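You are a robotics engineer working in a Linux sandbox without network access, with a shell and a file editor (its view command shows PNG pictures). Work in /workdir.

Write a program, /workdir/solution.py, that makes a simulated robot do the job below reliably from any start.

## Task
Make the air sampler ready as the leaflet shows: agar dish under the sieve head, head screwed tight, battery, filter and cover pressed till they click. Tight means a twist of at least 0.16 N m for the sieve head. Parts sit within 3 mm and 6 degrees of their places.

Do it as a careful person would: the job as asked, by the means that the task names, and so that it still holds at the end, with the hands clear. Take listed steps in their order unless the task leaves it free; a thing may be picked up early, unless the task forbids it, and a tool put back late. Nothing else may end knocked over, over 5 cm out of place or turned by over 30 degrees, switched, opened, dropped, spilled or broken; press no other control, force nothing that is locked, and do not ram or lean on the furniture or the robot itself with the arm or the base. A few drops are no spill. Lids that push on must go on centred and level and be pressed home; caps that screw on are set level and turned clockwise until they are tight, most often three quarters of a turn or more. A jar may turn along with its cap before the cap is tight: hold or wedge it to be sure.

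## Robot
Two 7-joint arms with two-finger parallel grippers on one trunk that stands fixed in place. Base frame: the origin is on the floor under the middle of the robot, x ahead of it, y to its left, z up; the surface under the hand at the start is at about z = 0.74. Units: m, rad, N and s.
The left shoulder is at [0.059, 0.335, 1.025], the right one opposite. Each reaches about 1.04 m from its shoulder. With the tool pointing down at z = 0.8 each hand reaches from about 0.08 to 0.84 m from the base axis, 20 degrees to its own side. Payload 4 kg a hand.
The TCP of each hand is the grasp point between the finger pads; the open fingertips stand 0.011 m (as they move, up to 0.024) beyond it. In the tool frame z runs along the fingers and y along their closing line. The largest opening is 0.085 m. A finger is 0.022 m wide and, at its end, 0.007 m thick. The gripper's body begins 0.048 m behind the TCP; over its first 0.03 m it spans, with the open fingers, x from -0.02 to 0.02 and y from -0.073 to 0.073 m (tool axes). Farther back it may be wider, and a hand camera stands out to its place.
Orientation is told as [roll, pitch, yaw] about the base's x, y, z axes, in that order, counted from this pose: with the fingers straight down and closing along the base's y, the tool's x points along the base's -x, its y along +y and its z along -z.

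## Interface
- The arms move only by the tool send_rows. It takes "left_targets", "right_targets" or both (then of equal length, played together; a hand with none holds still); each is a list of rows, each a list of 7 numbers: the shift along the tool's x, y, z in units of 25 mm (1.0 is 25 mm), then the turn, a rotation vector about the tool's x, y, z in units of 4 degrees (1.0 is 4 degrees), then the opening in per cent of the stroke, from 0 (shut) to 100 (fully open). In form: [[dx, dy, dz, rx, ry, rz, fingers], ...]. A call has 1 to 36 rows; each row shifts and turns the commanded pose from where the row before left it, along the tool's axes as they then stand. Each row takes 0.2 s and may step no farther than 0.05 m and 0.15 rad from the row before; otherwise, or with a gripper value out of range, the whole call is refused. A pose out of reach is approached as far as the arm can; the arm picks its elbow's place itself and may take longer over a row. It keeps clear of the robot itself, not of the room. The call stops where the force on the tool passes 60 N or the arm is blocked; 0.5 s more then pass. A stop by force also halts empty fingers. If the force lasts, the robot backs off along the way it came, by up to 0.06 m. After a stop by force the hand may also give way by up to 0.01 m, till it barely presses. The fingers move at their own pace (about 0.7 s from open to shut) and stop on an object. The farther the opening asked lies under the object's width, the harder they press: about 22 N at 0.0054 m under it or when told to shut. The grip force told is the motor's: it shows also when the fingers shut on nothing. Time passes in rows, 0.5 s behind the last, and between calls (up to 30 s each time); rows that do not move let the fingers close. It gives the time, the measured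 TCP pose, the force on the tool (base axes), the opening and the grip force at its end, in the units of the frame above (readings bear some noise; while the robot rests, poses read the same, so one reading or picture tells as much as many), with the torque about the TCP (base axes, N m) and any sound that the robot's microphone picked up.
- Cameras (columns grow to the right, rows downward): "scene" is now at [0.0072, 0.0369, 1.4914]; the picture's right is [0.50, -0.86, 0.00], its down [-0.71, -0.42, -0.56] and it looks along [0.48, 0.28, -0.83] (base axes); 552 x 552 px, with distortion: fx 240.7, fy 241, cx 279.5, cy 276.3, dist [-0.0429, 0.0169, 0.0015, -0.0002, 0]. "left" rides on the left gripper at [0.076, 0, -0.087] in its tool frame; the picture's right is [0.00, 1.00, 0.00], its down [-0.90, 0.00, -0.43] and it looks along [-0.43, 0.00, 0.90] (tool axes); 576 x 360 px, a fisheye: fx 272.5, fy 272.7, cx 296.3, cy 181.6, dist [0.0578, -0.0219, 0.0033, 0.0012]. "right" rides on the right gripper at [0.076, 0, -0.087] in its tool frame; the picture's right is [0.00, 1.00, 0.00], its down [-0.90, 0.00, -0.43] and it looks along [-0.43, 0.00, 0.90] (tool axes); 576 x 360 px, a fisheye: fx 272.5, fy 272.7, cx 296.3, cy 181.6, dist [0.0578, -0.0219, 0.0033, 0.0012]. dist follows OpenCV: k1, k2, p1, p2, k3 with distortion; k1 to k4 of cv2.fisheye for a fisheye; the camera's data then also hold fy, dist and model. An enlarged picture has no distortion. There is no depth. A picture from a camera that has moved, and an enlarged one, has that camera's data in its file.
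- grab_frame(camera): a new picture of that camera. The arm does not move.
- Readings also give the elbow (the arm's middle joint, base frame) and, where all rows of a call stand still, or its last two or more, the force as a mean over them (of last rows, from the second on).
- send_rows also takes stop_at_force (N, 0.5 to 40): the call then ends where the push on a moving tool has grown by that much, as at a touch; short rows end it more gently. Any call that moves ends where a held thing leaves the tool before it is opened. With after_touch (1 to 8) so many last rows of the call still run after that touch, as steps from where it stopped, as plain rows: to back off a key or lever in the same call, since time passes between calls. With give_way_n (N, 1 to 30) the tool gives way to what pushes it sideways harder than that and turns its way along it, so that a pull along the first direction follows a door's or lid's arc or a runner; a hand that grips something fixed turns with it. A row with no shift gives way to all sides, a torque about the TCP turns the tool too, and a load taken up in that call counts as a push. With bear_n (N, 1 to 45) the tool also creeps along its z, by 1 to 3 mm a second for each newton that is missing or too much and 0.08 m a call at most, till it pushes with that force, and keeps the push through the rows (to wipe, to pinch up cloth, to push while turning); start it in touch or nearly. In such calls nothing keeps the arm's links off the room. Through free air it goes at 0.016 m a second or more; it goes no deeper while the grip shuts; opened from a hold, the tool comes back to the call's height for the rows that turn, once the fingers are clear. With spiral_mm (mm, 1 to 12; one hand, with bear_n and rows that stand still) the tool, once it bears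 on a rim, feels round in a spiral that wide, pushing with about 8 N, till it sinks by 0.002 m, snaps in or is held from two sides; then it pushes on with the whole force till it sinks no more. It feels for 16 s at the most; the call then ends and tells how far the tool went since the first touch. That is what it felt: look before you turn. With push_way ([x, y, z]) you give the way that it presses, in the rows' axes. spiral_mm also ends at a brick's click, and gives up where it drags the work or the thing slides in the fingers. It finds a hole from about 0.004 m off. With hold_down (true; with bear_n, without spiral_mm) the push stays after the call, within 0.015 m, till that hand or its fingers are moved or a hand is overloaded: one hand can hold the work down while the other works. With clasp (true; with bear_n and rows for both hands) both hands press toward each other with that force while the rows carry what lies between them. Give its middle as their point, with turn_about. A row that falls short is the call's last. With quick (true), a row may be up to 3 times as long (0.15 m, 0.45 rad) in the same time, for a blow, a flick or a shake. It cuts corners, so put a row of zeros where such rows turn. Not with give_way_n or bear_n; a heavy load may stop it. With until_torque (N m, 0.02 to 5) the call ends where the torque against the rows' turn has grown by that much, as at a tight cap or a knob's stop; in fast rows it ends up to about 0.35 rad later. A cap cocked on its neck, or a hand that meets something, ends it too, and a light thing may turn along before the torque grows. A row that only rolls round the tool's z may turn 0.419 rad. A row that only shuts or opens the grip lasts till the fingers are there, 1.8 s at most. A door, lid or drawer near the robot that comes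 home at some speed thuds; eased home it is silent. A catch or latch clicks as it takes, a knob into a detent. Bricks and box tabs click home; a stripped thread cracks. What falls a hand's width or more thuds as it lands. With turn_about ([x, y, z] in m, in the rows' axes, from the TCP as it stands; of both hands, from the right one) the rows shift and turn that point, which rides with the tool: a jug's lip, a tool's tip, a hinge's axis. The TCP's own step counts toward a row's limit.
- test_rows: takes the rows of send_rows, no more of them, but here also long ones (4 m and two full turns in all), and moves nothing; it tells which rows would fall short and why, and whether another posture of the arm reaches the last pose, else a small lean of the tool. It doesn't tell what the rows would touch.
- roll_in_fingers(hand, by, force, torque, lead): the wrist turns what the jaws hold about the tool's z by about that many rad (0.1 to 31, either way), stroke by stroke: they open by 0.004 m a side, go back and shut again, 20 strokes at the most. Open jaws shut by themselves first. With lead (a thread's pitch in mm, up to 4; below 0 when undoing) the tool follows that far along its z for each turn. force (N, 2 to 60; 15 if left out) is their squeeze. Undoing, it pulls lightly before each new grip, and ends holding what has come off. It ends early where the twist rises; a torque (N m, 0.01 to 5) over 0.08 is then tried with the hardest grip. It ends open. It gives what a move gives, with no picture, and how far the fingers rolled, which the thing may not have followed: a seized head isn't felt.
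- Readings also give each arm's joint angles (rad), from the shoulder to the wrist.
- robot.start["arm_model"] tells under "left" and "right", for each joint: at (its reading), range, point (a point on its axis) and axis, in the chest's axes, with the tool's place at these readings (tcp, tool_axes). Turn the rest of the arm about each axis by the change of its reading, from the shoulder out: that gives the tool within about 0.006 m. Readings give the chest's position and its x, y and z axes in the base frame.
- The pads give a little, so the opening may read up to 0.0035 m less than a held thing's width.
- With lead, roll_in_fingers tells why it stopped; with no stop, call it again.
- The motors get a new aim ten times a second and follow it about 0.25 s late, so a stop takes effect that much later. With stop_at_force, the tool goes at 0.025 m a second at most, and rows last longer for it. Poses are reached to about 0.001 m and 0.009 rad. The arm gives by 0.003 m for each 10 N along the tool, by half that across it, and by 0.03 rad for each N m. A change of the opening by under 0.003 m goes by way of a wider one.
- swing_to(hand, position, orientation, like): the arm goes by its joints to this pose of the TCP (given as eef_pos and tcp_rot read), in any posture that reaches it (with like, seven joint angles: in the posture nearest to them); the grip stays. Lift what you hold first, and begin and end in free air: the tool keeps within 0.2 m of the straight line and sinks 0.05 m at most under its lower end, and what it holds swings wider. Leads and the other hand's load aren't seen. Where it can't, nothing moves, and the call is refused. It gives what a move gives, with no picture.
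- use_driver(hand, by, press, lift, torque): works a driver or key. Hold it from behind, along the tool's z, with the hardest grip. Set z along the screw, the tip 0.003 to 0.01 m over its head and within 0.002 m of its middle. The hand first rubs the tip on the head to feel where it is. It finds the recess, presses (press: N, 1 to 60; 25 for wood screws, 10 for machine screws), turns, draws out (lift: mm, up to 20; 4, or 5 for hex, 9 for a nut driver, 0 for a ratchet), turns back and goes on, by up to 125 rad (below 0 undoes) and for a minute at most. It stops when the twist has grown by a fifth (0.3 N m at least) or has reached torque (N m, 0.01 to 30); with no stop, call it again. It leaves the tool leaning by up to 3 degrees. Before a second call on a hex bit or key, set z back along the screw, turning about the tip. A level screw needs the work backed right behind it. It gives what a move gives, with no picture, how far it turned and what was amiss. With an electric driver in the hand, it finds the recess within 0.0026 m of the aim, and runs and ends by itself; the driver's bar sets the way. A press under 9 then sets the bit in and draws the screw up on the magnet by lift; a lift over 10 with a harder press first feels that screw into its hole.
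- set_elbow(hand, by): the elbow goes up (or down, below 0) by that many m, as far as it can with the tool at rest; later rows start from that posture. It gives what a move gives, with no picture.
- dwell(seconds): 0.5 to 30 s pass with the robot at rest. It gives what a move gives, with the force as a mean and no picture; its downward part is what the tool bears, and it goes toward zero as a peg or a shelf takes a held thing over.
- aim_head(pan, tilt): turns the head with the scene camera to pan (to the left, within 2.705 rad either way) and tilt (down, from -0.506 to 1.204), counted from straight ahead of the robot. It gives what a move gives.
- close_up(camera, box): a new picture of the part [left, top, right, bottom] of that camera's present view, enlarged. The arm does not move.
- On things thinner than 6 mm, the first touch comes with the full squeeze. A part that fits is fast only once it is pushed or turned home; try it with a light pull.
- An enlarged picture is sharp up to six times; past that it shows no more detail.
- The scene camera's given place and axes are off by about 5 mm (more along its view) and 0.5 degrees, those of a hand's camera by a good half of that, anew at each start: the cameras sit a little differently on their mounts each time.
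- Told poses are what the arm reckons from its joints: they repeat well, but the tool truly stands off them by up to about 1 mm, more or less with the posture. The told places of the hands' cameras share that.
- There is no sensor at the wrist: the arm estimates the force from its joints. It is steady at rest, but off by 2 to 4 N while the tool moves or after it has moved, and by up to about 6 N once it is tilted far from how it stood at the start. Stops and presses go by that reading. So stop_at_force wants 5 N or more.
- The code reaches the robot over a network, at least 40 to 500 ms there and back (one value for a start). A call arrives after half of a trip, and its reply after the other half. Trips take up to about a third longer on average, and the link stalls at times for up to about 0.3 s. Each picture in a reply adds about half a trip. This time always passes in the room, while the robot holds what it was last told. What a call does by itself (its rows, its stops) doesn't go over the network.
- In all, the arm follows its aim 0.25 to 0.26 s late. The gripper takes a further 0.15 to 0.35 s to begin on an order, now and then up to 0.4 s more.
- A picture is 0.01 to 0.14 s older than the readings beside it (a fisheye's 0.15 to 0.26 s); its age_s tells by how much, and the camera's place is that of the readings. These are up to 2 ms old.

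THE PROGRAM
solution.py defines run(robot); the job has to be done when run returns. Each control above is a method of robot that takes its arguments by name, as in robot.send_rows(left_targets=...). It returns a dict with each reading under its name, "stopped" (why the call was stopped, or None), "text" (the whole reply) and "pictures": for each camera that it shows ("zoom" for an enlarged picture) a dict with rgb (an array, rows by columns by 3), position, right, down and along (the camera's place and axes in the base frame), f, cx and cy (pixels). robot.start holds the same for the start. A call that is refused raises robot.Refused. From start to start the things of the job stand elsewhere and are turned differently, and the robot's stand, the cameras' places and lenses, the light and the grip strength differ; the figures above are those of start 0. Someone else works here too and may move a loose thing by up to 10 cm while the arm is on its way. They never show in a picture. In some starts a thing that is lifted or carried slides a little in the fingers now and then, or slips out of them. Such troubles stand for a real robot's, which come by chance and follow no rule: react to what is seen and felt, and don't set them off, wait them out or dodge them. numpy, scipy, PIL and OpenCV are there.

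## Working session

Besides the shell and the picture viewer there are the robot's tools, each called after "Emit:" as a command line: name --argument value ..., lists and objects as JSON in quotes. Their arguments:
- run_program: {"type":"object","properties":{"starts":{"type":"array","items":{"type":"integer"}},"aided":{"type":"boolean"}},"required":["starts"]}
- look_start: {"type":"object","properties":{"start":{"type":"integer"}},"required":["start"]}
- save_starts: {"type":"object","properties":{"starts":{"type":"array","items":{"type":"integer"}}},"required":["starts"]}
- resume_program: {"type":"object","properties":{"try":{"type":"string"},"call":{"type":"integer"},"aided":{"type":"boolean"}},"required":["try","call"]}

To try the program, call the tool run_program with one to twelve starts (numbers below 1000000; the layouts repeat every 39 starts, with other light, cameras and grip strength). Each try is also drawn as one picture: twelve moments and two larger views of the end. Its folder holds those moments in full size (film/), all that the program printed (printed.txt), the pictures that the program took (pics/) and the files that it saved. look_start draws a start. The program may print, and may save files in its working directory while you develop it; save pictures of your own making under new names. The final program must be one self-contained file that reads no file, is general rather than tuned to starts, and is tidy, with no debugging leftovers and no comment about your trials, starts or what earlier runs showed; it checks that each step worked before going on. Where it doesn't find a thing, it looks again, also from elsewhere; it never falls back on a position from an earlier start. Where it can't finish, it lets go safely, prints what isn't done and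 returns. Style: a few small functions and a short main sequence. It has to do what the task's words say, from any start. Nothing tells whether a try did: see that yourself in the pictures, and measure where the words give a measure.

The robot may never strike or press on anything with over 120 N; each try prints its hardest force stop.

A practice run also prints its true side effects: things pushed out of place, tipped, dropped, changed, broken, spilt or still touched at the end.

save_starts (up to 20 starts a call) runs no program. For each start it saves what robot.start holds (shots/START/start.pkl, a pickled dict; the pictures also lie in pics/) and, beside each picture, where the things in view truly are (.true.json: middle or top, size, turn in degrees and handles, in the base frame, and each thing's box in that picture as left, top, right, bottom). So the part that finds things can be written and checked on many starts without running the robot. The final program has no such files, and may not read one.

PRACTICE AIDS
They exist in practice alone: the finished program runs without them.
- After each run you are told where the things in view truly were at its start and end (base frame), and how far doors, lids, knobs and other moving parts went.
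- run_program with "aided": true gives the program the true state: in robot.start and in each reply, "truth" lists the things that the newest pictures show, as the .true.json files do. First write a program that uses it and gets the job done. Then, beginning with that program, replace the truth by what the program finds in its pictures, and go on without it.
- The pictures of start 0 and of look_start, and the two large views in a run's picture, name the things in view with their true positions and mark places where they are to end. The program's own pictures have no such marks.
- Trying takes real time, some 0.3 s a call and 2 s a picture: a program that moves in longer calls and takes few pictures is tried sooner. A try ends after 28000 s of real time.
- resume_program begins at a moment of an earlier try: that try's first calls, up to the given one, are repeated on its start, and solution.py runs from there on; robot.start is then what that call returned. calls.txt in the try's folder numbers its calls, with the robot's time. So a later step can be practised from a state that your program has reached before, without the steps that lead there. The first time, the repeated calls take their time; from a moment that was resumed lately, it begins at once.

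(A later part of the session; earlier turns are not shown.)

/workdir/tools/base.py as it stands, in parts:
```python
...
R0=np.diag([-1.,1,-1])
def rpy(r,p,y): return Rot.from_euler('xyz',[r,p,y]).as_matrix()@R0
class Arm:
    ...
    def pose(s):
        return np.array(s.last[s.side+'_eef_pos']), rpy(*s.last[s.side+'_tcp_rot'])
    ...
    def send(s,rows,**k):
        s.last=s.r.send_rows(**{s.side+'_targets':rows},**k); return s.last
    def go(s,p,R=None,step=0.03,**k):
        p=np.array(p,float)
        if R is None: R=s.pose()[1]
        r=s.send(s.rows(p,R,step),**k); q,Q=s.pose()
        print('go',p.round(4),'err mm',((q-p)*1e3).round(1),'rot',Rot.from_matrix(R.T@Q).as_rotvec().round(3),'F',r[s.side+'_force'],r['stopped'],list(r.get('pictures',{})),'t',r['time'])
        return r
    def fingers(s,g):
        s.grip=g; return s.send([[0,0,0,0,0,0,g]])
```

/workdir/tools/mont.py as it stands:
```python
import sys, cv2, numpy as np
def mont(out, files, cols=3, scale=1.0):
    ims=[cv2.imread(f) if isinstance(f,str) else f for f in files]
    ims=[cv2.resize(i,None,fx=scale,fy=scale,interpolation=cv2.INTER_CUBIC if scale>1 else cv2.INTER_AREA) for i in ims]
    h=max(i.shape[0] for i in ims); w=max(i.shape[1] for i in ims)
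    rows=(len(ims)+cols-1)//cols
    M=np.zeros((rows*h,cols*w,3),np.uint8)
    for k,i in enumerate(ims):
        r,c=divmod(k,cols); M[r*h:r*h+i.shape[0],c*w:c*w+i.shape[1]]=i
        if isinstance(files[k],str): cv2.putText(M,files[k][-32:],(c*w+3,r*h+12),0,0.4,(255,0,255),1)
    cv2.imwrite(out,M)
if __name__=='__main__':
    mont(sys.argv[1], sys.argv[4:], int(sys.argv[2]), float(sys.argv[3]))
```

Emit:
run_program --starts '[0]' --aided true

```text
start 0: the program ran to its end; ended at 176 s after 115 calls; force stops 0; side effects: none; picture: runs/004_start0/film.png
truly, at the start (base frame, m): air sampler middle [0.442, 0.315, 0.772], turned -66.0 degrees; agar dish middle [0.307, 0.207, 0.747], turned 32.0 degrees; battery pack middle [0.495, 0.627, 0.765], turned -16.0 degrees; exhaust filter middle [0.335, 0.548, 0.764], turned 86.0 degrees; sieve head middle [0.306, 0.315, 0.756], turned 169.0 degrees; dust cover middle [0.405, 0.125, 0.753], turned 119.0 degrees; leaflet middle [0.616, 0.342, 0.887], turned -90.0 degrees
truly, at the end (base frame, m): air sampler middle [0.442, 0.315, 0.772], turned -66.0 degrees; agar dish middle [0.356, 0.225, 0.747], turned 65.0 degrees; battery pack middle [0.414, 0.377, 0.813], turned -66.0 degrees; exhaust filter middle [0.437, 0.326, 0.814], turned -4.0 degrees; sieve head middle [0.306, 0.315, 0.756], turned 169.0 degrees; dust cover middle [0.405, 0.125, 0.753], turned 119.0 degrees; leaflet middle [0.616, 0.342, 0.887], turned -90.0 degrees
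, 'size': [0.055, 0.055, 0.032], 'yaw': 169.0, 'tilt': 0, 'foot_top_z': [0.74, 0.772]}
===== dust cover
go [0.405 0.125 0.93 ] err mm [-2.3 -0.2 -1.8] rot [ 0.021 -0.018  0.017] F [-6.0, 4.0, -2.0] None [] t 154.9
go [0.405  0.125  0.8375] err mm [-2.5 -1.3 82. ] rot [ 0.03  -0.018  0.019] F [-9.9, 1.5, 6.6] None [] t 155.9
    truth {'name': 'dust cover', 'centre': [0.405, 0.125, 0.753], 'size': [0.062, 0.062, 0.027], 'yaw': 119.0, 'tilt': 0, 'foot_top_z': [0.74, 0.767]}
go [0.405  0.125  0.7775] err mm [ -2.5  -1.2 141.8] rot [ 0.03  -0.018  0.019] F [-9.7, 1.4, 6.5] None [] t 157.3
grip | stopped None | time: 159.8; left_eef_pos: [0.4028, 0.1235, 0.9189]; left_tcp_rot: [-0.026, -0.016, 0.396]; left_force: [-9.9, 2.5, 6.8]; left_mean force: [-9.97, 2.1, 6.77]; left_moment: [-0.81, -1.39, -0.51]; left_opening: 0.0; left_grip_force: 17.4
go [0.405  0.125  0.9175] err mm [-2.2 -1.5  1.4] rot [ 0.026 -0.016  0.023] F [-9.8, 2.4, 6.8] None [] t 160.8
    truth {'name': 'dust cover', 'centre': [0.405, 0.125, 0.753], 'size': [0.062, 0.062, 0.027], 'yaw': 119.0, 'tilt': 0, 'foot_top_z': [0.74, 0.767]}
go [0.4647 0.2638 0.9175] err mm [ -61.7 -139.5    1.8] rot [0.033 0.005 1.585] F [-10.8, 1.6, 5.9] None [] t 162.2
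go [0.4647 0.2638 0.8645] err mm [ -61.7 -139.4   54.8] rot [0.033 0.005 1.585] F [-10.9, 1.5, 6.1] None [] t 163.7
    truth {'name': 'dust cover', 'centre': [0.405, 0.125, 0.753], 'size': [0.062, 0.062, 0.027], 'yaw': 119.0, 'tilt': 0, 'foot_top_z': [0.74, 0.767]}
spiral | stopped None | time: 172.6; left_eef_pos: [0.4031, 0.1254, 0.8367]; left_tcp_rot: [-0.038, -0.026, 0.356]; left_force: [-0.6, -0.5, 2.4]; left_mean force: [-1.09, -0.45, 2.07]; left_moment: [-0.04, -0.21, 0.17]; left_opening: 0.0; left_grip_force: 17.5; the left tool went since the first touch: [0.0, 0.0011, -0.0826]
    truth {'name': 'dust cover', 'centre': [0.405, 0.125, 0.753], 'size': [0.062, 0.062, 0.027], 'yaw': 119.0, 'tilt': 0, 'foot_top_z': [0.74, 0.767]}
open | stopped None | time: 174.4; left_eef_pos: [0.4031, 0.1253, 0.8366]; left_tcp_rot: [-0.029, -0.025, 0.356]; left_force: [-0.2, -1.0, 1.9]; left_mean force: [-0.3, -0.88, 2.05]; left_moment: [0.05, -0.06, 0.16]; left_opening: 0.0307; left_grip_force: 0.1
go [0.4031 0.1253 0.9066] err mm [-0.3 -0.1 -0.5] rot [ 0.004 -0.005  0.003] F [-1.8, -0.3, -1.4] None [] t 175.8
    truth {'name': 'dust cover', 'centre': [0.405, 0.125, 0.753], 'size': [0.062, 0.062, 0.027], 'yaw': 119.0, 'tilt': 0, 'foot_top_z': [0.74, 0.767]}
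```

```bash
cd /workdir; d=$(ls -d runs/* | tail -1); grep -v '^go' $d/printed.txt | sed 's/left_//g' | cut -c1-520
```

```text
===== battery pack
    truth {'name': 'battery pack', 'centre': [0.495, 0.627, 0.765], 'size': [0.022, 0.044, 0.051], 'yaw': -16.0, 'tilt': 0, 'foot_top_z': [0.74, 0.791]}
grip | stopped None | time: 8.7; eef_pos: [0.4948, 0.6273, 0.7885]; tcp_rot: [0.004, 0.004, -0.279]; force: [-0.2, -1.3, 2.5]; mean force: [-0.1, -1.41, 1.41]; moment: [-0.1, -0.05, 0.1]; opening: 0.044; grip_force: 21.9
    truth {'name': 'battery pack', 'centre': [0.495, 0.627, 0.905], 'size': [0.022, 0.044, 0.051], 'yaw': -16.0, 'tilt': 0, 'foot_top_z': [0.879, 0.93]}
    truth {'name': 'battery pack', 'centre': [0.415, 0.377, 0.832], 'size': [0.022, 0.044, 0.051], 'yaw': -66.0, 'tilt': 0, 'foot_top_z': [0.806, 0.858]}
spiral | stopped stopped in row 5 (left hand): it sank and bears again, or is held from two sides; the commanded pose is now the measured one | time: 22.5; eef_pos: [0.4145, 0.378, 0.8252]; tcp_rot: [0.002, 0.002, -1.157]; force: [-0.3, -0.4, 2.2]; mean force: [-1.08, -1.28, 13.78]; moment: [-0.12, 0.1, 0.16]; opening: 0.044; grip_force: 21.7; the left tool went since the first touch: [0.0, 0.0002, -0.021]; heard: snap; stopped in row 5 (left hand): it sank and bears again, or is held from two sides; the commanded 
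    truth {'name': 'battery pack', 'centre': [0.414, 0.377, 0.813], 'size': [0.022, 0.044, 0.051], 'yaw': -66.0, 'tilt': 0, 'foot_top_z': [0.788, 0.839]}
open | stopped None | time: 24.4; eef_pos: [0.4145, 0.378, 0.8252]; tcp_rot: [0.002, 0.002, -1.157]; force: [0.2, -0.5, 0.7]; mean force: [0.14, -0.41, 1.01]; moment: [-0.02, -0.03, 0.18]; opening: 0.0592; grip_force: 0.0
    truth {'name': 'battery pack', 'centre': [0.414, 0.377, 0.813], 'size': [0.022, 0.044, 0.051], 'yaw': -66.0, 'tilt': 0, 'foot_top_z': [0.788, 0.839]}
===== exhaust filter
    truth {'name': 'exhaust filter', 'centre': [0.335, 0.548, 0.764], 'size': [0.032, 0.032, 0.049], 'yaw': 86.0, 'tilt': 0, 'foot_top_z': [0.74, 0.789]}
grip | stopped None | time: 35.5; eef_pos: [0.3359, 0.5474, 0.7882]; tcp_rot: [0.0, -0.004, 0.414]; force: [-0.8, -1.7, 1.4]; mean force: [-0.66, -1.73, 1.23]; moment: [0.09, -0.2, 0.04]; opening: 0.0313; grip_force: 21.8
    truth {'name': 'exhaust filter', 'centre': [0.334, 0.548, 0.904], 'size': [0.032, 0.032, 0.049], 'yaw': 86.0, 'tilt': 0, 'foot_top_z': [0.879, 0.929]}
    truth {'name': 'exhaust filter', 'centre': [0.438, 0.325, 0.826], 'size': [0.032, 0.032, 0.049], 'yaw': -4.0, 'tilt': 0, 'foot_top_z': [0.801, 0.85]}
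spiral | stopped stopped in row 5 (left hand): it sank and bears again, or is held from two sides; the commanded pose is now the measured one | time: 46.8; eef_pos: [0.4377, 0.326, 0.837]; tcp_rot: [-0.005, -0.006, -1.149]; force: [-0.2, -0.6, 1.5]; mean force: [-1.82, 0.42, 6.49]; moment: [-0.01, -0.12, 0.15]; opening: 0.0313; grip_force: 22.3; the left tool went since the first touch: [-0.0002, 0.001, -0.0009]; heard: snap; stopped in row 5 (left hand): it sank and bears again, or is held from two sides; the comm
    truth {'name': 'exhaust filter', 'centre': [0.437, 0.326, 0.814], 'size': [0.032, 0.032, 0.049], 'yaw': -4.0, 'tilt': 0, 'foot_top_z': [0.789, 0.838]}
open | stopped None | time: 48.6; eef_pos: [0.4378, 0.326, 0.837]; tcp_rot: [-0.005, -0.004, -1.149]; force: [0.1, -0.8, 0.9]; mean force: [0.05, -0.9, 1.01]; moment: [-0.14, -0.06, 0.15]; opening: 0.0471; grip_force: 0.0
    truth {'name': 'exhaust filter', 'centre': [0.437, 0.326, 0.814], 'size': [0.032, 0.032, 0.049], 'yaw': -4.0, 'tilt': 0, 'foot_top_z': [0.789, 0.838]}
===== agar dish
    truth {'name': 'agar dish', 'centre': [0.307, 0.207, 0.747], 'size': [0.038, 0.038, 0.015], 'yaw': 32.0, 'tilt': 0, 'foot_top_z': [0.74, 0.755]}
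grip | stopped None | time: 60.3; eef_pos: [0.307, 0.2064, 0.7711]; tcp_rot: [0.002, -0.002, 0.417]; force: [-0.2, -0.7, 0.9]; mean force: [-0.28, -0.89, 0.79]; moment: [-0.16, -0.04, 0.09]; opening: 0.0375; grip_force: 8.3
    truth {'name': 'agar dish', 'centre': [0.307, 0.207, 0.886], 'size': [0.038, 0.038, 0.015], 'yaw': 32.0, 'tilt': 0, 'foot_top_z': [0.879, 0.894]}
    truth {'name': 'agar dish', 'centre': [0.356, 0.224, 0.886], 'size': [0.038, 0.038, 0.015], 'yaw': 60.0, 'tilt': 0, 'foot_top_z': [0.878, 0.893]}
down | stopped None | time: 69.2; eef_pos: [0.3556, 0.2241, 0.8974]; tcp_rot: [-0.005, -0.002, 0.904]; force: [-1.0, -1.5, 2.4]; moment: [0.01, -0.11, 0.17]; opening: 0.0375; grip_force: 8.1
    truth {'name': 'agar dish', 'centre': [0.356, 0.225, 0.874], 'size': [0.038, 0.038, 0.015], 'yaw': 60.0, 'tilt': 0, 'foot_top_z': [0.866, 0.882]}
open | stopped None | time: 71.0; eef_pos: [0.3557, 0.2243, 0.8975]; tcp_rot: [-0.005, -0.002, 0.904]; force: [-0.8, -1.6, 2.1]; mean force: [-0.95, -1.63, 2.15]; moment: [0.05, 0.02, 0.15]; opening: 0.0533; grip_force: 0.0
    truth {'name': 'agar dish', 'centre': [0.356, 0.225, 0.747], 'size': [0.038, 0.038, 0.015], 'yaw': 65.0, 'tilt': 0, 'foot_top_z': [0.74, 0.755]}
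===== sieve head
    truth {'name': 'sieve head', 'centre': [0.306, 0.315, 0.756], 'size': [0.055, 0.055, 0.032], 'yaw': 169.0, 'tilt': 0, 'foot_top_z': [0.74, 0.772]}
grip | stopped None | time: 79.7; eef_pos: [0.3381, 0.2572, 0.9533]; tcp_rot: [0.002, -0.002, 1.075]; force: [0.2, -1.5, 1.1]; mean force: [0.04, -1.4, 0.92]; moment: [0.13, 0.03, 0.02]; opening: 0.0; grip_force: 15.6
    truth {'name': 'sieve head', 'centre': [0.306, 0.315, 0.756], 'size': [0.055, 0.055, 0.032], 'yaw': 169.0, 'tilt': 0, 'foot_top_z': [0.74, 0.772]}
    truth {'name': 'sieve head', 'centre': [0.306, 0.315, 0.756], 'size': [0.055, 0.055, 0.032], 'yaw': 169.0, 'tilt': 0, 'foot_top_z': [0.74, 0.772]}
bear | stopped None | time: 86.8; eef_pos: [0.3381, 0.257, 0.9402]; tcp_rot: [0.002, -0.002, 1.075]; force: [-0.3, -1.7, 1.6]; mean force: [0.13, -1.4, 1.68]; moment: [0.17, -0.13, 0.09]; opening: 0.0; grip_force: 15.2
    truth {'name': 'sieve head', 'centre': [0.306, 0.315, 0.756], 'size': [0.055, 0.055, 0.032], 'yaw': 169.0, 'tilt': 0, 'foot_top_z': [0.74, 0.772]}
bear | stopped None | time: 89.1; eef_pos: [0.3381, 0.2573, 0.9327]; tcp_rot: [0.002, -0.002, 1.075]; force: [-0.9, -1.6, 2.1]; mean force: [-0.62, -1.11, 1.37]; moment: [0.11, -0.06, 0.06]; opening: 0.0; grip_force: 16.2
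    truth {'name': 'sieve head', 'centre': [0.306, 0.315, 0.756], 'size': [0.055, 0.055, 0.032], 'yaw': 169.0, 'tilt': 0, 'foot_top_z': [0.74, 0.772]}
turn | stopped None | time: 92.8; eef_pos: [0.3377, 0.2568, 0.9186]; tcp_rot: [0.0, 0.002, 0.38]; force: [-0.6, 0.2, 0.9]; moment: [0.07, -0.04, 0.11]; opening: 0.0; grip_force: 15.5
    truth {'name': 'sieve head', 'centre': [0.306, 0.315, 0.756], 'size': [0.055, 0.055, 0.032], 'yaw': 169.0, 'tilt': 0, 'foot_top_z': [0.74, 0.772]}
back | stopped None | time: 96.6; eef_pos: [0.3384, 0.2571, 0.9191]; tcp_rot: [-0.003, 0.0, 1.021]; force: [-1.4, -1.4, 0.4]; moment: [0.02, -0.17, 0.03]; opening: 0.0663; grip_force: 0.1; left hand out of reach, approached as far as the arm can: row 3 (row 3: the arm would meet the other arm; short by 0.0 m and 0.209 rad)
turn | stopped None | time: 103.2; eef_pos: [0.3381, 0.2569, 0.8978]; tcp_rot: [-0.002, 0.004, -0.377]; force: [-0.2, -0.4, 1.3]; moment: [-0.03, -0.04, 0.13]; opening: 0.0; grip_force: 17.8
    truth {'name': 'sieve head', 'centre': [0.306, 0.315, 0.756], 'size': [0.055, 0.055, 0.032], 'yaw': 169.0, 'tilt': 0, 'foot_top_z': [0.74, 0.772]}
back | stopped None | time: 108.0; eef_pos: [0.3384, 0.2571, 0.8983]; tcp_rot: [0.002, -0.002, 1.019]; force: [-0.3, -1.8, 0.4]; moment: [0.06, -0.17, -0.05]; opening: 0.0663; grip_force: 0.1
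turn | stopped None | time: 116.2; eef_pos: [0.3381, 0.2574, 0.8687]; tcp_rot: [-0.003, 0.0, -0.379]; force: [-0.7, -0.9, 2.6]; moment: [0.12, -0.14, -0.06]; opening: 0.0; grip_force: 15.8
    truth {'name': 'sieve head', 'centre': [0.306, 0.315, 0.756], 'size': [0.055, 0.055, 0.032], 'yaw': 169.0, 'tilt': 0, 'foot_top_z': [0.74, 0.772]}
back | stopped None | time: 120.6; eef_pos: [0.338, 0.2571, 0.8688]; tcp_rot: [0.0, 0.0, 1.019]; force: [-1.3, -1.1, 0.2]; moment: [0.17, -0.23, -0.05]; opening: 0.066; grip_force: 0.1
turn | stopped None | time: 128.8; eef_pos: [0.3375, 0.257, 0.8363]; tcp_rot: [0.001, 0.002, -0.38]; force: [-0.7, -0.6, 1.1]; moment: [-0.03, -0.15, -0.04]; opening: 0.0; grip_force: 17.9
    truth {'name': 'sieve head', 'centre': [0.306, 0.315, 0.756], 'size': [0.055, 0.055, 0.032], 'yaw': 169.0, 'tilt': 0, 'foot_top_z': [0.74, 0.772]}
back | stopped None | time: 133.3; eef_pos: [0.3374, 0.2573, 0.836]; tcp_rot: [-0.004, 0.002, 1.021]; force: [-0.4, -1.0, 0.8]; moment: [-0.09, -0.14, 0.08]; opening: 0.0663; grip_force: 0.2
turn | stopped None | time: 140.5; eef_pos: [0.338, 0.2571, 0.8153]; tcp_rot: [-0.007, -0.001, -0.373]; force: [-0.7, -1.3, 1.4]; moment: [0.11, -0.13, 0.13]; opening: 0.0; grip_force: 16.1
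    truth {'name': 'sieve head', 'centre': [0.306, 0.315, 0.756], 'size': [0.055, 0.055, 0.032], 'yaw': 169.0, 'tilt': 0, 'foot_top_z': [0.74, 0.772]}
back | stopped None | time: 145.1; eef_pos: [0.3378, 0.2575, 0.8155]; tcp_rot: [-0.002, 0.002, 1.021]; force: [-0.8, -0.1, 0.6]; moment: [-0.03, -0.13, 0.0]; opening: 0.0667; grip_force: 0.1
turn | stopped stopped in row 4 (left hand): the torque grew by the amount asked; the commanded pose is now the measured one | time: 148.3; eef_pos: [0.3378, 0.2575, 0.8116]; tcp_rot: [-0.002, 0.001, 0.836]; force: [-0.1, -1.8, 0.3]; moment: [0.23, -0.1, 0.17]; opening: 0.0; grip_force: 16.8; stopped in row 4 (left hand): the torque grew by the amount asked; the commanded pose is now the measured one
    truth {'name': 'sieve head', 'centre': [0.306, 0.315, 0.756], 'size': [0.055, 0.055, 0.032], 'yaw': 169.0, 'tilt': 0, 'foot_top_z': [0.74, 0.772]}
    truth {'name': 'sieve head', 'centre': [0.306, 0.315, 0.756], 'size': [0.055, 0.055, 0.032], 'yaw': 169.0, 'tilt': 0, 'foot_top_z': [0.74, 0.772]}
open | stopped None | time: 151.0; eef_pos: [0.3378, 0.2575, 0.8115]; tcp_rot: [0.0, 0.002, 0.834]; force: [-0.1, -1.7, 0.3]; mean force: [-0.14, -1.74, 0.36]; moment: [0.19, -0.13, 0.2]; opening: 0.0704; grip_force: 0.1
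    truth {'name': 'sieve head', 'centre': [0.306, 0.315, 0.756], 'size': [0.055, 0.055, 0.032], 'yaw': 169.0, 'tilt': 0, 'foot_top_z': [0.74, 0.772]}
===== dust cover
    truth {'name': 'dust cover', 'centre': [0.405, 0.125, 0.753], 'size': [0.062, 0.062, 0.027], 'yaw': 119.0, 'tilt': 0, 'foot_top_z': [0.74, 0.767]}
grip | stopped None | time: 159.8; eef_pos: [0.4028, 0.1235, 0.9189]; tcp_rot: [-0.026, -0.016, 0.396]; force: [-9.9, 2.5, 6.8]; mean force: [-9.97, 2.1, 6.77]; moment: [-0.81, -1.39, -0.51]; opening: 0.0; grip_force: 17.4
    truth {'name': 'dust cover', 'centre': [0.405, 0.125, 0.753], 'size': [0.062, 0.062, 0.027], 'yaw': 119.0, 'tilt': 0, 'foot_top_z': [0.74, 0.767]}
    truth {'name': 'dust cover', 'centre': [0.405, 0.125, 0.753], 'size': [0.062, 0.062, 0.027], 'yaw': 119.0, 'tilt': 0, 'foot_top_z': [0.74, 0.767]}
spiral | stopped None | time: 172.6; eef_pos: [0.4031, 0.1254, 0.8367]; tcp_rot: [-0.038, -0.026, 0.356]; force: [-0.6, -0.5, 2.4]; mean force: [-1.09, -0.45, 2.07]; moment: [-0.04, -0.21, 0.17]; opening: 0.0; grip_force: 17.5; the left tool went since the first touch: [0.0, 0.0011, -0.0826]
    truth {'name': 'dust cover', 'centre': [0.405, 0.125, 0.753], 'size': [0.062, 0.062, 0.027], 'yaw': 119.0, 'tilt': 0, 'foot_top_z': [0.74, 0.767]}
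open | stopped None | time: 174.4; eef_pos: [0.4031, 0.1253, 0.8366]; tcp_rot: [-0.029, -0.025, 0.356]; force: [-0.2, -1.0, 1.9]; mean force: [-0.3, -0.88, 2.05]; moment: [0.05, -0.06, 0.16]; opening: 0.0307; grip_force: 0.1
    truth {'name': 'dust cover', 'centre': [0.405, 0.125, 0.753], 'size': [0.062, 0.062, 0.027], 'yaw': 119.0, 'tilt': 0, 'foot_top_z': [0.74, 0.767]}
```

```bash
cd /workdir; d=runs/004_start0; python3 - <<'EOF'
import pickle
log=pickle.load(open('/workdir/runs/004_start0/log.pkl','rb'))
for i in (5,12,17):
    r=log[i][1]
    print(i,{k:v for k,v in r.items() if k not in('text','truth') and not k.startswith(('right','chest'))})
EOF
python3 tools/mont.py tmp/a.png 4 0.8 $(ls $d/pics/*zoom.png | sed -n '1p;3p;4p;6p;7p;8p;10p;11p;13p;14p;15p;17p')
```

```text
5 {'stopped': 'stopped in row 5 (left hand): it sank and bears again, or is held from two sides; the commanded pose is now the measured one', 'time': 22.5, 'left_eef_pos': [0.4145, 0.378, 0.8252], 'left_tcp_rot': [0.002, 0.002, -1.157], 'left_force': [-0.3, -0.4, 2.2], 'left_mean force': [-1.08, -1.28, 13.78], 'left_moment': [-0.12, 0.1, 0.16], 'left_opening': 0.044, 'left_grip_force': 21.7, 'left_joint angles': [-0.009, 0.468, 0.169, 2.115, -0.136, 0.567, -1.71], 'left_elbow': [0.2509, 0.337, 1.4], "left joints allow a turn about the tool's z of": [6.109, -2.269], 'the left tool went since the first touch': [0.0, 0.0002, -0.021], 'head pan, tilt': [0.529, 0.974], 'heard': 'snap', 'stopped in row 5 (left hand)': 'it sank and bears again, or is held from two sides; the commanded pose is now the measured one'}
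12 {'stopped': 'stopped in row 5 (left hand): it sank and bears again, or is held from two sides; the commanded pose is now the measured one', 'time': 46.8, 'left_eef_pos': [0.4377, 0.326, 0.837], 'left_tcp_rot': [-0.005, -0.006, -1.149], 'left_force': [-0.2, -0.6, 1.5], 'left_mean force': [-1.82, 0.42, 6.49], 'left_moment': [-0.01, -0.12, 0.15], 'left_opening': 0.0313, 'left_grip_force': 22.3, 'left_joint angles': [0.143, 0.475, 0.192, 2.037, -0.155, 0.648, -1.843], 'left_elbow': [0.2521, 0.3081, 1.3988], "left joints allow a turn about the tool's z of": [6.283, -2.094], 'the left tool went since the first touch': [-0.0002, 0.001, -0.0009], 'head pan, tilt': [0.529, 0.976], 'heard': 'snap', 'stopped in row 5 (left hand)': 'it sank and bears again, or is held from two sides; the commanded pose is now the measured one'}
17 {'stopped': None, 'time': 64.1, 'left_eef_pos': [0.3556, 0.2241, 0.9094], 'left_tcp_rot': [-0.005, 0.0, 0.906], 'left_force': [-2.0, -1.9, -0.1], 'left_moment': [0.01, -0.28, 0.02], 'left_opening': 0.0375, 'left_grip_force': 8.8, 'left_joint angles': [1.297, 1.127, 2.002, 2.159, -0.972, 1.646, -3.061], 'left_elbow': [0.1772, -0.0338, 1.2001], 'left hand out of reach, approached as far as the arm can': 'row 4 (row 4: the arm would meet the other arm; short by 0.004 m and 0.035 rad)', "left joints allow a turn about the tool's z of": [6.283, 0.0], 'head pan, tilt': [0.529, 0.976]}
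```

View /workdir/tmp/a.png

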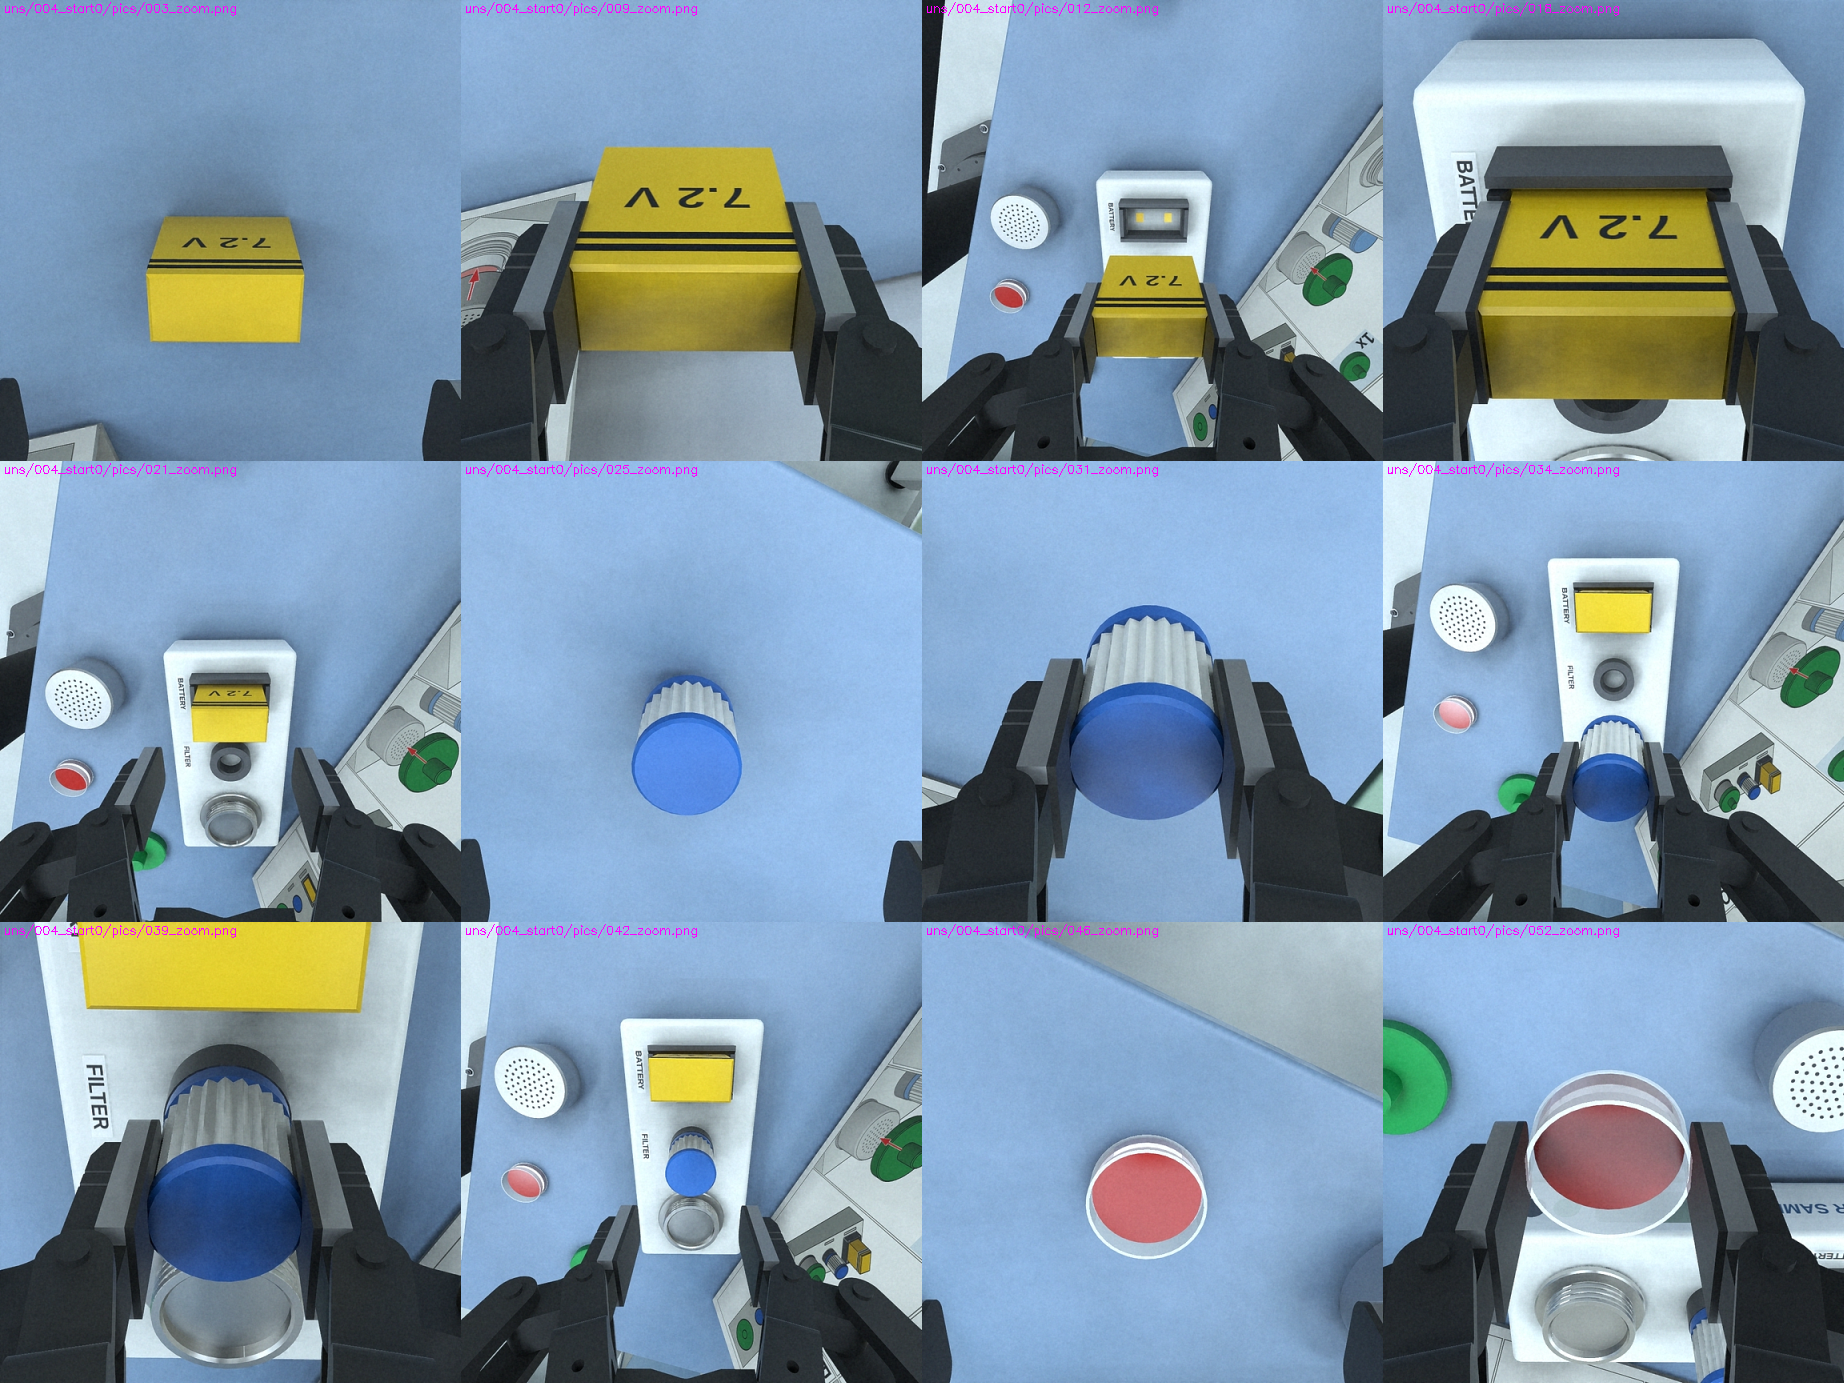

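```bash
cd /workdir; cat >> tools/base.py <<'EOF'
def tip(w): return 0.0105+(np.sqrt(57.15**2-(w*500-5)**2)-43.1)/1e3
def brief(tag,r,side='left'):
    g=lambda k:r.get(side+'_'+k)
    ex={k[:25]:v for k,v in r.items() if not k.startswith(('left_','right_','chest','head','left joints','right joints','stopped in')) and k not in('text','truth','pictures','time') and v is not None}
    print(tag,r['time'],g('eef_pos'),g('tcp_rot'),'F',g('force'),'M',g('moment'),g('opening'),g('grip_force'),str(ex).replace('; the commanded pose is now the measured one',''))
def ik(side,p,R):
    sg=1 if side=='left' else -1
    W=np.array(p)-.3095*R[:,2]-[.06,.33*sg,1.025]; a,b=.4208,.3143
    az=np.arctan2(W[1],W[0]); r=np.hypot(*W[:2])
    q4=np.arccos((W@W-a*a-b*b)/(2*a*b)); q2=np.arctan2(r,W[2])-np.arctan2(b*np.sin(q4),a+b*np.cos(q4))
    F=Rot.from_euler('ZY',[az,q2+q4]).as_matrix()
    q5,q6,q7=Rot.from_matrix(F.T@R@np.diag([-1,-1,1])).as_euler('ZYZ')
    return [float(x) for x in (-sg*az,q2,0,q4,sg*q5,q6,sg*q7)]
def swing(A,p,R):
    q=ik(A.side,p,R)
    A.last=r=A.r.swing_to(hand=A.side,position=list(map(float,p)),orientation=list(map(float,Rot.from_matrix(R@R0).as_euler('xyz'))),like=q)
    print('swing',np.round(q,2),r[A.side+'_joint angles'],'err',((A.pose()[0]-p)*1e3).round(1),Rot.from_matrix(R.T@A.pose()[1]).as_rotvec().round(3),r['time'],r['stopped'])
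Z=np.array([0,0,1.])
EOF
cat tools/base.py > solution.py; cat >> solution.py <<'EOF'
def run(robot):
    L=Arm(robot,'left'); Rr=Arm(robot,'right'); log=[]
    T={t['name']:t for t in robot.start['truth']}
    def shot(box,name=None,cam='left'):
        r=robot.close_up(camera=cam,box=box); z=r['pictures']['zoom']
        log.append((dict(z),{k:v for k,v in L.last.items() if k!='pictures'},r['truth']))
        for t in r['truth']:
            if t['name'] in(name,): print('    truth',t['centre'],t['yaw'],t['tilt'],t['foot_top_z'],[(u['centre'],u['yaw']) for u in r['truth'] if u['name']=='air sampler'])
    C=np.array([0.442,0.3157,0]); ax=np.array([np.cos(np.radians(-66.1)),np.sin(np.radians(-66.1)),0])
    swing(Rr,np.array([.33,-.42,1.0]),rpy(0,0,-1.2))
    for name,w,h,x,zin,yaw in [('agar dish',.038,.0075,.056,.805,-90),('sieve head',.055,.012,.056,.815,-90),('dust cover',.016,.013,.056,.824,-90)]:
        print('=====',name)
        c=np.array(T[name]['centre']); c[2]=0; off=h+tip(w)
        R=rpy(0,0,np.radians(yaw))
        L.grip=100
        swing(L,c+Z*.93,R); L.go(c+Z*(.80+off),R); shot([196,60,396,260],name)
        L.go(c+Z*(.74+off),R,.015); shot([196,120,396,320])
        brief('grip',L.fingers(0 if name!='agar dish' else (w-.003)/.085*100))
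        L.go(c+Z*(.86+off),R); shot([186,100,406,320],name)
        R=rpy(0,0,np.radians(-50))
        g=C+ax*x
        L.go(g+Z*(.86+off),R); shot([126,0,466,340]); print(L.last['left_joint angles'])
        L.go(g+Z*(zin+.003+off),R,.015); shot([186,100,406,320],name)
        still=[[0,0,0,0,0,0,L.grip]]
        if name=='agar dish':
            brief('down',L.send([[0,0,.04,0,0,0,L.grip]]*12,stop_at_force=5))
        elif name=='sieve head':
            brief('down',L.send([[0,0,.08,0,0,0,L.grip]]*15,stop_at_force=6)); shot([196,120,396,320],name)
            brief('bear',L.send(still*5,bear_n=8)); shot([196,120,396,320],name)
            for k in range(14):
                r=L.send([[0,0,0,0,0,1,0]]*20,bear_n=6,until_torque=0.25); brief('turn',r); shot([196,120,396,320],name)
                if r['stopped']: break
                L.fingers(78); L.send([[0,0,0,0,0,-4,78]]*5); L.fingers(0)
            for k in range(6):
                r=L.send([[0,0,0,0,0,.25,0]]*2); brief('more',r); shot([196,120,396,320],name)
        else:
            brief('spiral',L.send(still*5,bear_n=25,spiral_mm=3))
        shot([186,100,406,320],name)
        brief('open',L.fingers((w+.015)/.085*100))
        p,R=L.pose(); L.grip=100; L.go(p+Z*.07,R); shot([126,0,466,340],name)
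    pickle.dump(log,open('log.pkl','wb'))
EOF
```

```text
(no output)
```

Emit:
run_program --starts '[0]' --aided true

```text
start 0: the program ran to its end; ended at 95 s after 69 calls; force stops 0; side effects: none; picture: runs/005_start0/film.png
truly, at the start (base frame, m): air sampler middle [0.442, 0.315, 0.772], turned -66.0 degrees; agar dish middle [0.307, 0.207, 0.747], turned 32.0 degrees; battery pack middle [0.495, 0.627, 0.765], turned -16.0 degrees; exhaust filter middle [0.335, 0.548, 0.764], turned 86.0 degrees; sieve head middle [0.306, 0.315, 0.756], turned 169.0 degrees; dust cover middle [0.405, 0.125, 0.753], turned 119.0 degrees; leaflet middle [0.616, 0.342, 0.887], turned -90.0 degrees
truly, at the end (base frame, m): air sampler middle [0.442, 0.315, 0.772], turned -66.0 degrees; agar dish middle [0.464, 0.265, 0.807], turned 71.0 degrees; battery pack middle [0.495, 0.627, 0.765], turned -16.0 degrees; exhaust filter middle [0.335, 0.548, 0.764], turned 86.0 degrees; sieve head middle [0.465, 0.265, 0.817], turned 158.0 degrees; dust cover middle [0.465, 0.265, 0.84], turned 161.0 degrees; leaflet middle [0.616, 0.342, 0.887], turned -90.0 degrees
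5, 0.265, 0.817] 159.0 0 [0.801, 0.833] [([0.442, 0.315, 0.772], -66.0)]
more 62.2 [0.4649, 0.2648, 0.8326] [0.0, 0.002, -1.794] F [-0.8, 0.0, 2.2] M [-0.08, -0.21, 0.16] 0.0539 21.9 {}
    truth [0.465, 0.265, 0.817] 157.0 0 [0.801, 0.833] [([0.442, 0.315, 0.772], -66.0)]
    truth [0.465, 0.265, 0.817] 157.0 0 [0.801, 0.833] [([0.442, 0.315, 0.772], -66.0)]
open 64.6 [0.4649, 0.2648, 0.8326] [0.0, 0.002, -1.794] F [-0.8, -0.5, 2.2] M [-0.09, -0.14, 0.13] 0.0704 0.1 {}
go [0.4649 0.2648 0.9026] err mm [ 0.  -0.1  0.5] rot [-0.002  0.    -0.   ] F [-0.2, -0.9, -0.1] None [] t 66.0
    truth [0.465, 0.265, 0.817] 157.0 0 [0.801, 0.833] [([0.442, 0.315, 0.772], -66.0)]
===== dust cover
swing [ 0.54  0.35  0.    1.83  0.    0.96 -2.11] [0.543, 0.349, 0.01, 1.834, -0.002, 0.96, -2.105] err [-0.2  0.   0.2] [-0.002  0.003 -0.002] 68.9 None
go [0.405  0.125  0.8375] err mm [-0.8 -0.6 -0.7] rot [ 0.002  0.004 -0.002] F [-0.6, -1.1, 1.4] None [] t 70.5
    truth [0.405, 0.125, 0.753] 119.0 0 [0.74, 0.767] [([0.442, 0.315, 0.772], -66.0)]
go [0.405  0.125  0.7775] err mm [ 0.3 -0.4  0.3] rot [-0.002 -0.005  0.007] F [-0.3, -1.1, 0.8] None [] t 72.5
grip 74.8 [0.4053, 0.1246, 0.7785] [0.002, -0.005, -1.578] F [-0.2, -1.0, 0.5] M [0.07, -0.12, -0.04] 0.0177 21.5 {}
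go [0.405  0.125  0.8975] err mm [ 0.4  1.  -0.9] rot [ 0.005 -0.004 -0.002] F [0.2, -0.7, -1.5] None [] t 76.4
    truth [0.405, 0.126, 0.873] 120.0 0 [0.859, 0.886] [([0.442, 0.315, 0.772], -66.0)]
go [0.4647 0.2645 0.8975] err mm [ 0.2 -0.2  0.7] rot [-0.005  0.003 -0.002] F [-0.6, -1.0, 0.5] None [] t 79.0
[0.339, 0.415, 0.241, 1.862, -0.119, 0.876, -2.313]
go [0.4647 0.2645 0.8645] err mm [0.4 0.1 0. ] rot [ 0.003 -0.005 -0.002] F [3.0, -1.2, 1.0] None [] t 80.8
    truth [0.465, 0.265, 0.84] 160.0 0 [0.826, 0.853] [([0.442, 0.315, 0.772], -66.0)]
spiral 90.8 [0.4652, 0.2644, 0.8606] [-0.003, -0.028, -0.858] F [-0.9, -2.0, 1.8] M [0.22, -0.13, 0.19] 0.0177 21.7 {'stopped': 'stopped in row 5 (left hand): it sank and bears again, or is held from two sides', 'the left tool went since ': [0.0, 0.0002, -0.0038]}
    truth [0.465, 0.265, 0.84] 161.0 0 [0.826, 0.853] [([0.442, 0.315, 0.772], -66.0)]
open 92.7 [0.4652, 0.2644, 0.8605] [-0.003, -0.028, -0.858] F [-1.1, -1.7, 0.6] M [0.2, -0.03, 0.2] 0.0307 0.2 {}
go [0.4652 0.2644 0.9305] err mm [ 0.4  0.5 -0.5] rot [-0.001 -0.001  0.   ] F [-1.3, -0.3, -0.2] None [] t 94.6
    truth [0.465, 0.265, 0.84] 161.0 0 [0.826, 0.853] [([0.442, 0.315, 0.772], -66.0)]
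```

```bash
cd /workdir; d=$(ls -d runs/* | tail -1); grep -v '^go' $d/printed.txt | head -62| cut -c1-300
```

```text
swing [-0.32  0.    0.    2.02 -0.    1.12  2.26] [-0.215, 0.003, 0.115, 2.014, -0.002, 1.127, 2.272] err [0.  0.  0.1] [ 0.002  0.003 -0.001] 3.7 None
===== agar dish
swing [ 0.46  0.09  0.    2.19  0.    0.86 -2.03] [0.459, 0.086, 0.0, 2.19, 0.002, 0.864, -2.03] err [-0.5  0.4  0.4] [-0.002  0.002  0.002] 7.0 None
    truth [0.307, 0.207, 0.747] 32.0 0 [0.74, 0.755] [([0.442, 0.315, 0.772], -66.0)]
grip 13.5 [0.3072, 0.2074, 0.7711] [0.002, -0.005, -1.571] F [-0.5, -0.4, 1.2] M [-0.03, -0.14, 0.14] 0.0381 8.2 {}
    truth [0.307, 0.207, 0.866] 32.0 0 [0.859, 0.874] [([0.442, 0.315, 0.772], -66.0)]
[0.316, 0.431, 0.213, 1.873, -0.117, 0.85, -2.311]
    truth [0.464, 0.265, 0.814] 72.0 1 [0.807, 0.822] [([0.442, 0.315, 0.772], -66.0)]
down 23.2 [0.4646, 0.2648, 0.8312] [-0.002, 0.003, -0.876] F [-0.6, -0.6, 1.1] M [-0.07, -0.11, 0.1] 0.0381 8.5 {'stopped': "stopped in row 11 (left hand): the force on the tool changed by as much as was asked; the commanded pose now lies on the row's line, as far along as the tool got"}
    truth [0.464, 0.265, 0.808] 72.0 0 [0.8, 0.815] [([0.442, 0.315, 0.772], -66.0)]
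open 25.2 [0.4647, 0.2648, 0.8312] [-0.002, 0.003, -0.876] F [-0.3, -0.6, 0.7] M [-0.08, -0.15, 0.06] 0.0536 0.1 {}
    truth [0.464, 0.265, 0.807] 72.0 0 [0.8, 0.815] [([0.442, 0.315, 0.772], -66.0)]
===== sieve head
swing [ 0.06  0.02  0.    2.26  0.    0.86 -1.63] [0.15, 0.016, 0.099, 2.267, -0.005, 0.857, -1.62] err [0.  0.1 0.4] [-0.002 -0.002 -0.002] 30.2 None
    truth [0.306, 0.315, 0.756] 169.0 0 [0.74, 0.772] [([0.442, 0.315, 0.772], -66.0)]
grip 36.6 [0.3062, 0.3153, 0.7718] [-0.003, 0.006, -1.578] F [-2.4, -0.7, 1.3] M [-0.02, -0.39, 0.17] 0.0539 21.9 {}
    truth [0.305, 0.315, 0.877] 170.0 0 [0.86, 0.893] [([0.442, 0.315, 0.772], -66.0)]
[0.244, 0.422, 0.126, 1.869, -0.075, 0.852, -2.346]
    truth [0.464, 0.265, 0.834] -150.0 0 [0.818, 0.85] [([0.442, 0.315, 0.772], -66.0)]
down 46.0 [0.4647, 0.2647, 0.833] [0.0, 0.002, -0.869] F [0.1, -1.4, 1.8] M [-0.01, -0.06, 0.16] 0.0539 21.6 {'stopped': "stopped in row 10 (left hand): the force on the tool changed by as much as was asked; the commanded pose now lies on the row's line, as far along as the tool got"}
    truth [0.465, 0.265, 0.817] -150.0 0 [0.801, 0.833] [([0.442, 0.315, 0.772], -66.0)]
bear 48.3 [0.4647, 0.2648, 0.833] [0.0, 0.002, -0.869] F [-1.5, -0.8, 8.3] M [-0.1, -0.01, 0.12] 0.0539 22.1 {}
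    truth [0.465, 0.265, 0.817] -150.0 0 [0.801, 0.833] [([0.442, 0.315, 0.772], -66.0)]
turn 52.4 [0.4649, 0.2648, 0.8327] [0.0, 0.002, -1.59] F [-0.6, -1.1, 2.6] M [0.17, -0.24, 0.14] 0.0539 21.9 {'stopped': 'stopped in row 11 (left hand): the torque grew by the amount asked'}
    truth [0.465, 0.265, 0.817] 168.0 0 [0.801, 0.833] [([0.442, 0.315, 0.772], -66.0)]
more 54.0 [0.4649, 0.2648, 0.8327] [0.0, 0.002, -1.62] F [-0.8, -0.2, 1.9] M [-0.03, -0.28, 0.25] 0.0539 22.0 {}
    truth [0.465, 0.265, 0.817] 167.0 0 [0.801, 0.833] [([0.442, 0.315, 0.772], -66.0)]
more 55.7 [0.4649, 0.2648, 0.8327] [0.0, 0.002, -1.653] F [-0.7, -0.2, 2.1] M [0.07, -0.16, 0.2] 0.0539 21.3 {}
    truth [0.465, 0.265, 0.817] 165.0 0 [0.801, 0.833] [([0.442, 0.315, 0.772], -66.0)]
more 57.3 [0.4649, 0.2648, 0.8326] [0.0, 0.002, -1.691] F [-0.4, -0.9, 1.9] M [0.07, -0.14, 0.19] 0.0539 21.8 {}
    truth [0.465, 0.265, 0.817] 163.0 0 [0.801, 0.833] [([0.442, 0.315, 0.772], -66.0)]
more 59.0 [0.4649, 0.2648, 0.8326] [0.0, 0.002, -1.723] F [0.2, -1.6, 1.7] M [0.03, 0.01, 0.14] 0.0539 22.5 {}
    truth [0.465, 0.265, 0.817] 161.0 0 [0.801, 0.833] [([0.442, 0.315, 0.772], -66.0)]
more 60.6 [0.4649, 0.2648, 0.8326] [0.0, 0.002, -1.759] F [-0.4, -0.8, 2.3] M [-0.11, -0.01, 0.21] 0.0539 21.6 {}
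    truth [0.465, 0.265, 0.817] 159.0 0 [0.801, 0.833] [([0.442, 0.315, 0.772], -66.0)]
more 62.2 [0.4649, 0.2648, 0.8326] [0.0, 0.002, -1.794] F [-0.8, 0.0, 2.2] M [-0.08, -0.21, 0.16] 0.0539 21.9 {}
    truth [0.465, 0.265, 0.817] 157.0 0 [0.801, 0.833] [([0.442, 0.315, 0.772], -66.0)]
    truth [0.465, 0.265, 0.817] 157.0 0 [0.801, 0.833] [([0.442, 0.315, 0.772], -66.0)]
open 64.6 [0.4649, 0.2648, 0.8326] [0.0, 0.002, -1.794] F [-0.8, -0.5, 2.2] M [-0.09, -0.14, 0.13] 0.0704 0.1 {}
    truth [0.465, 0.265, 0.817] 157.0 0 [0.801, 0.833] [([0.442, 0.315, 0.772], -66.0)]
===== dust cover
swing [ 0.54  0.35  0.    1.83  0.    0.96 -2.11] [0.543, 0.349, 0.01, 1.834, -0.002, 0.96, -2.105] err [-0.2  0.   0.2] [-0.002  0.003 -0.002] 68.9 None
    truth [0.405, 0.125, 0.753] 119.0 0 [0.74, 0.767] [([0.442, 0.315, 0.772], -66.0)]
grip 74.8 [0.4053, 0.1246, 0.7785] [0.002, -0.005, -1.578] F [-0.2, -1.0, 0.5] M [0.07, -0.12, -0.04] 0.0177 21.5 {}
    truth [0.405, 0.126, 0.873] 120.0 0 [0.859, 0.886] [([0.442, 0.315, 0.772], -66.0)]
[0.339, 0.415, 0.241, 1.862, -0.119, 0.876, -2.313]
    truth [0.465, 0.265, 0.84] 160.0 0 [0.826, 0.853] [([0.442, 0.315, 0.772], -66.0)]
spiral 90.8 [0.4652, 0.2644, 0.8606] [-0.003, -0.028, -0.858] F [-0.9, -2.0, 1.8] M [0.22, -0.13, 0.19] 0.0177 21.7 {'stopped': 'stopped in row 5 (left hand): it sank and bears again, or is held from two sides', 'the left tool went since ': [0.0, 0.0002, -0.0038]}
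    truth [0.465, 0.265, 0.84] 161.0 0 [0.826, 0.853] [([0.442, 0.315, 0.772], -66.0)]
open 92.7 [0.4652, 0.2644, 0.8605] [-0.003, -0.028, -0.858] F [-1.1, -1.7, 0.6] M [0.2, -0.03, 0.2] 0.0307 0.2 {}
    truth [0.465, 0.265, 0.84] 161.0 0 [0.826, 0.853] [([0.442, 0.315, 0.772], -66.0)]
```

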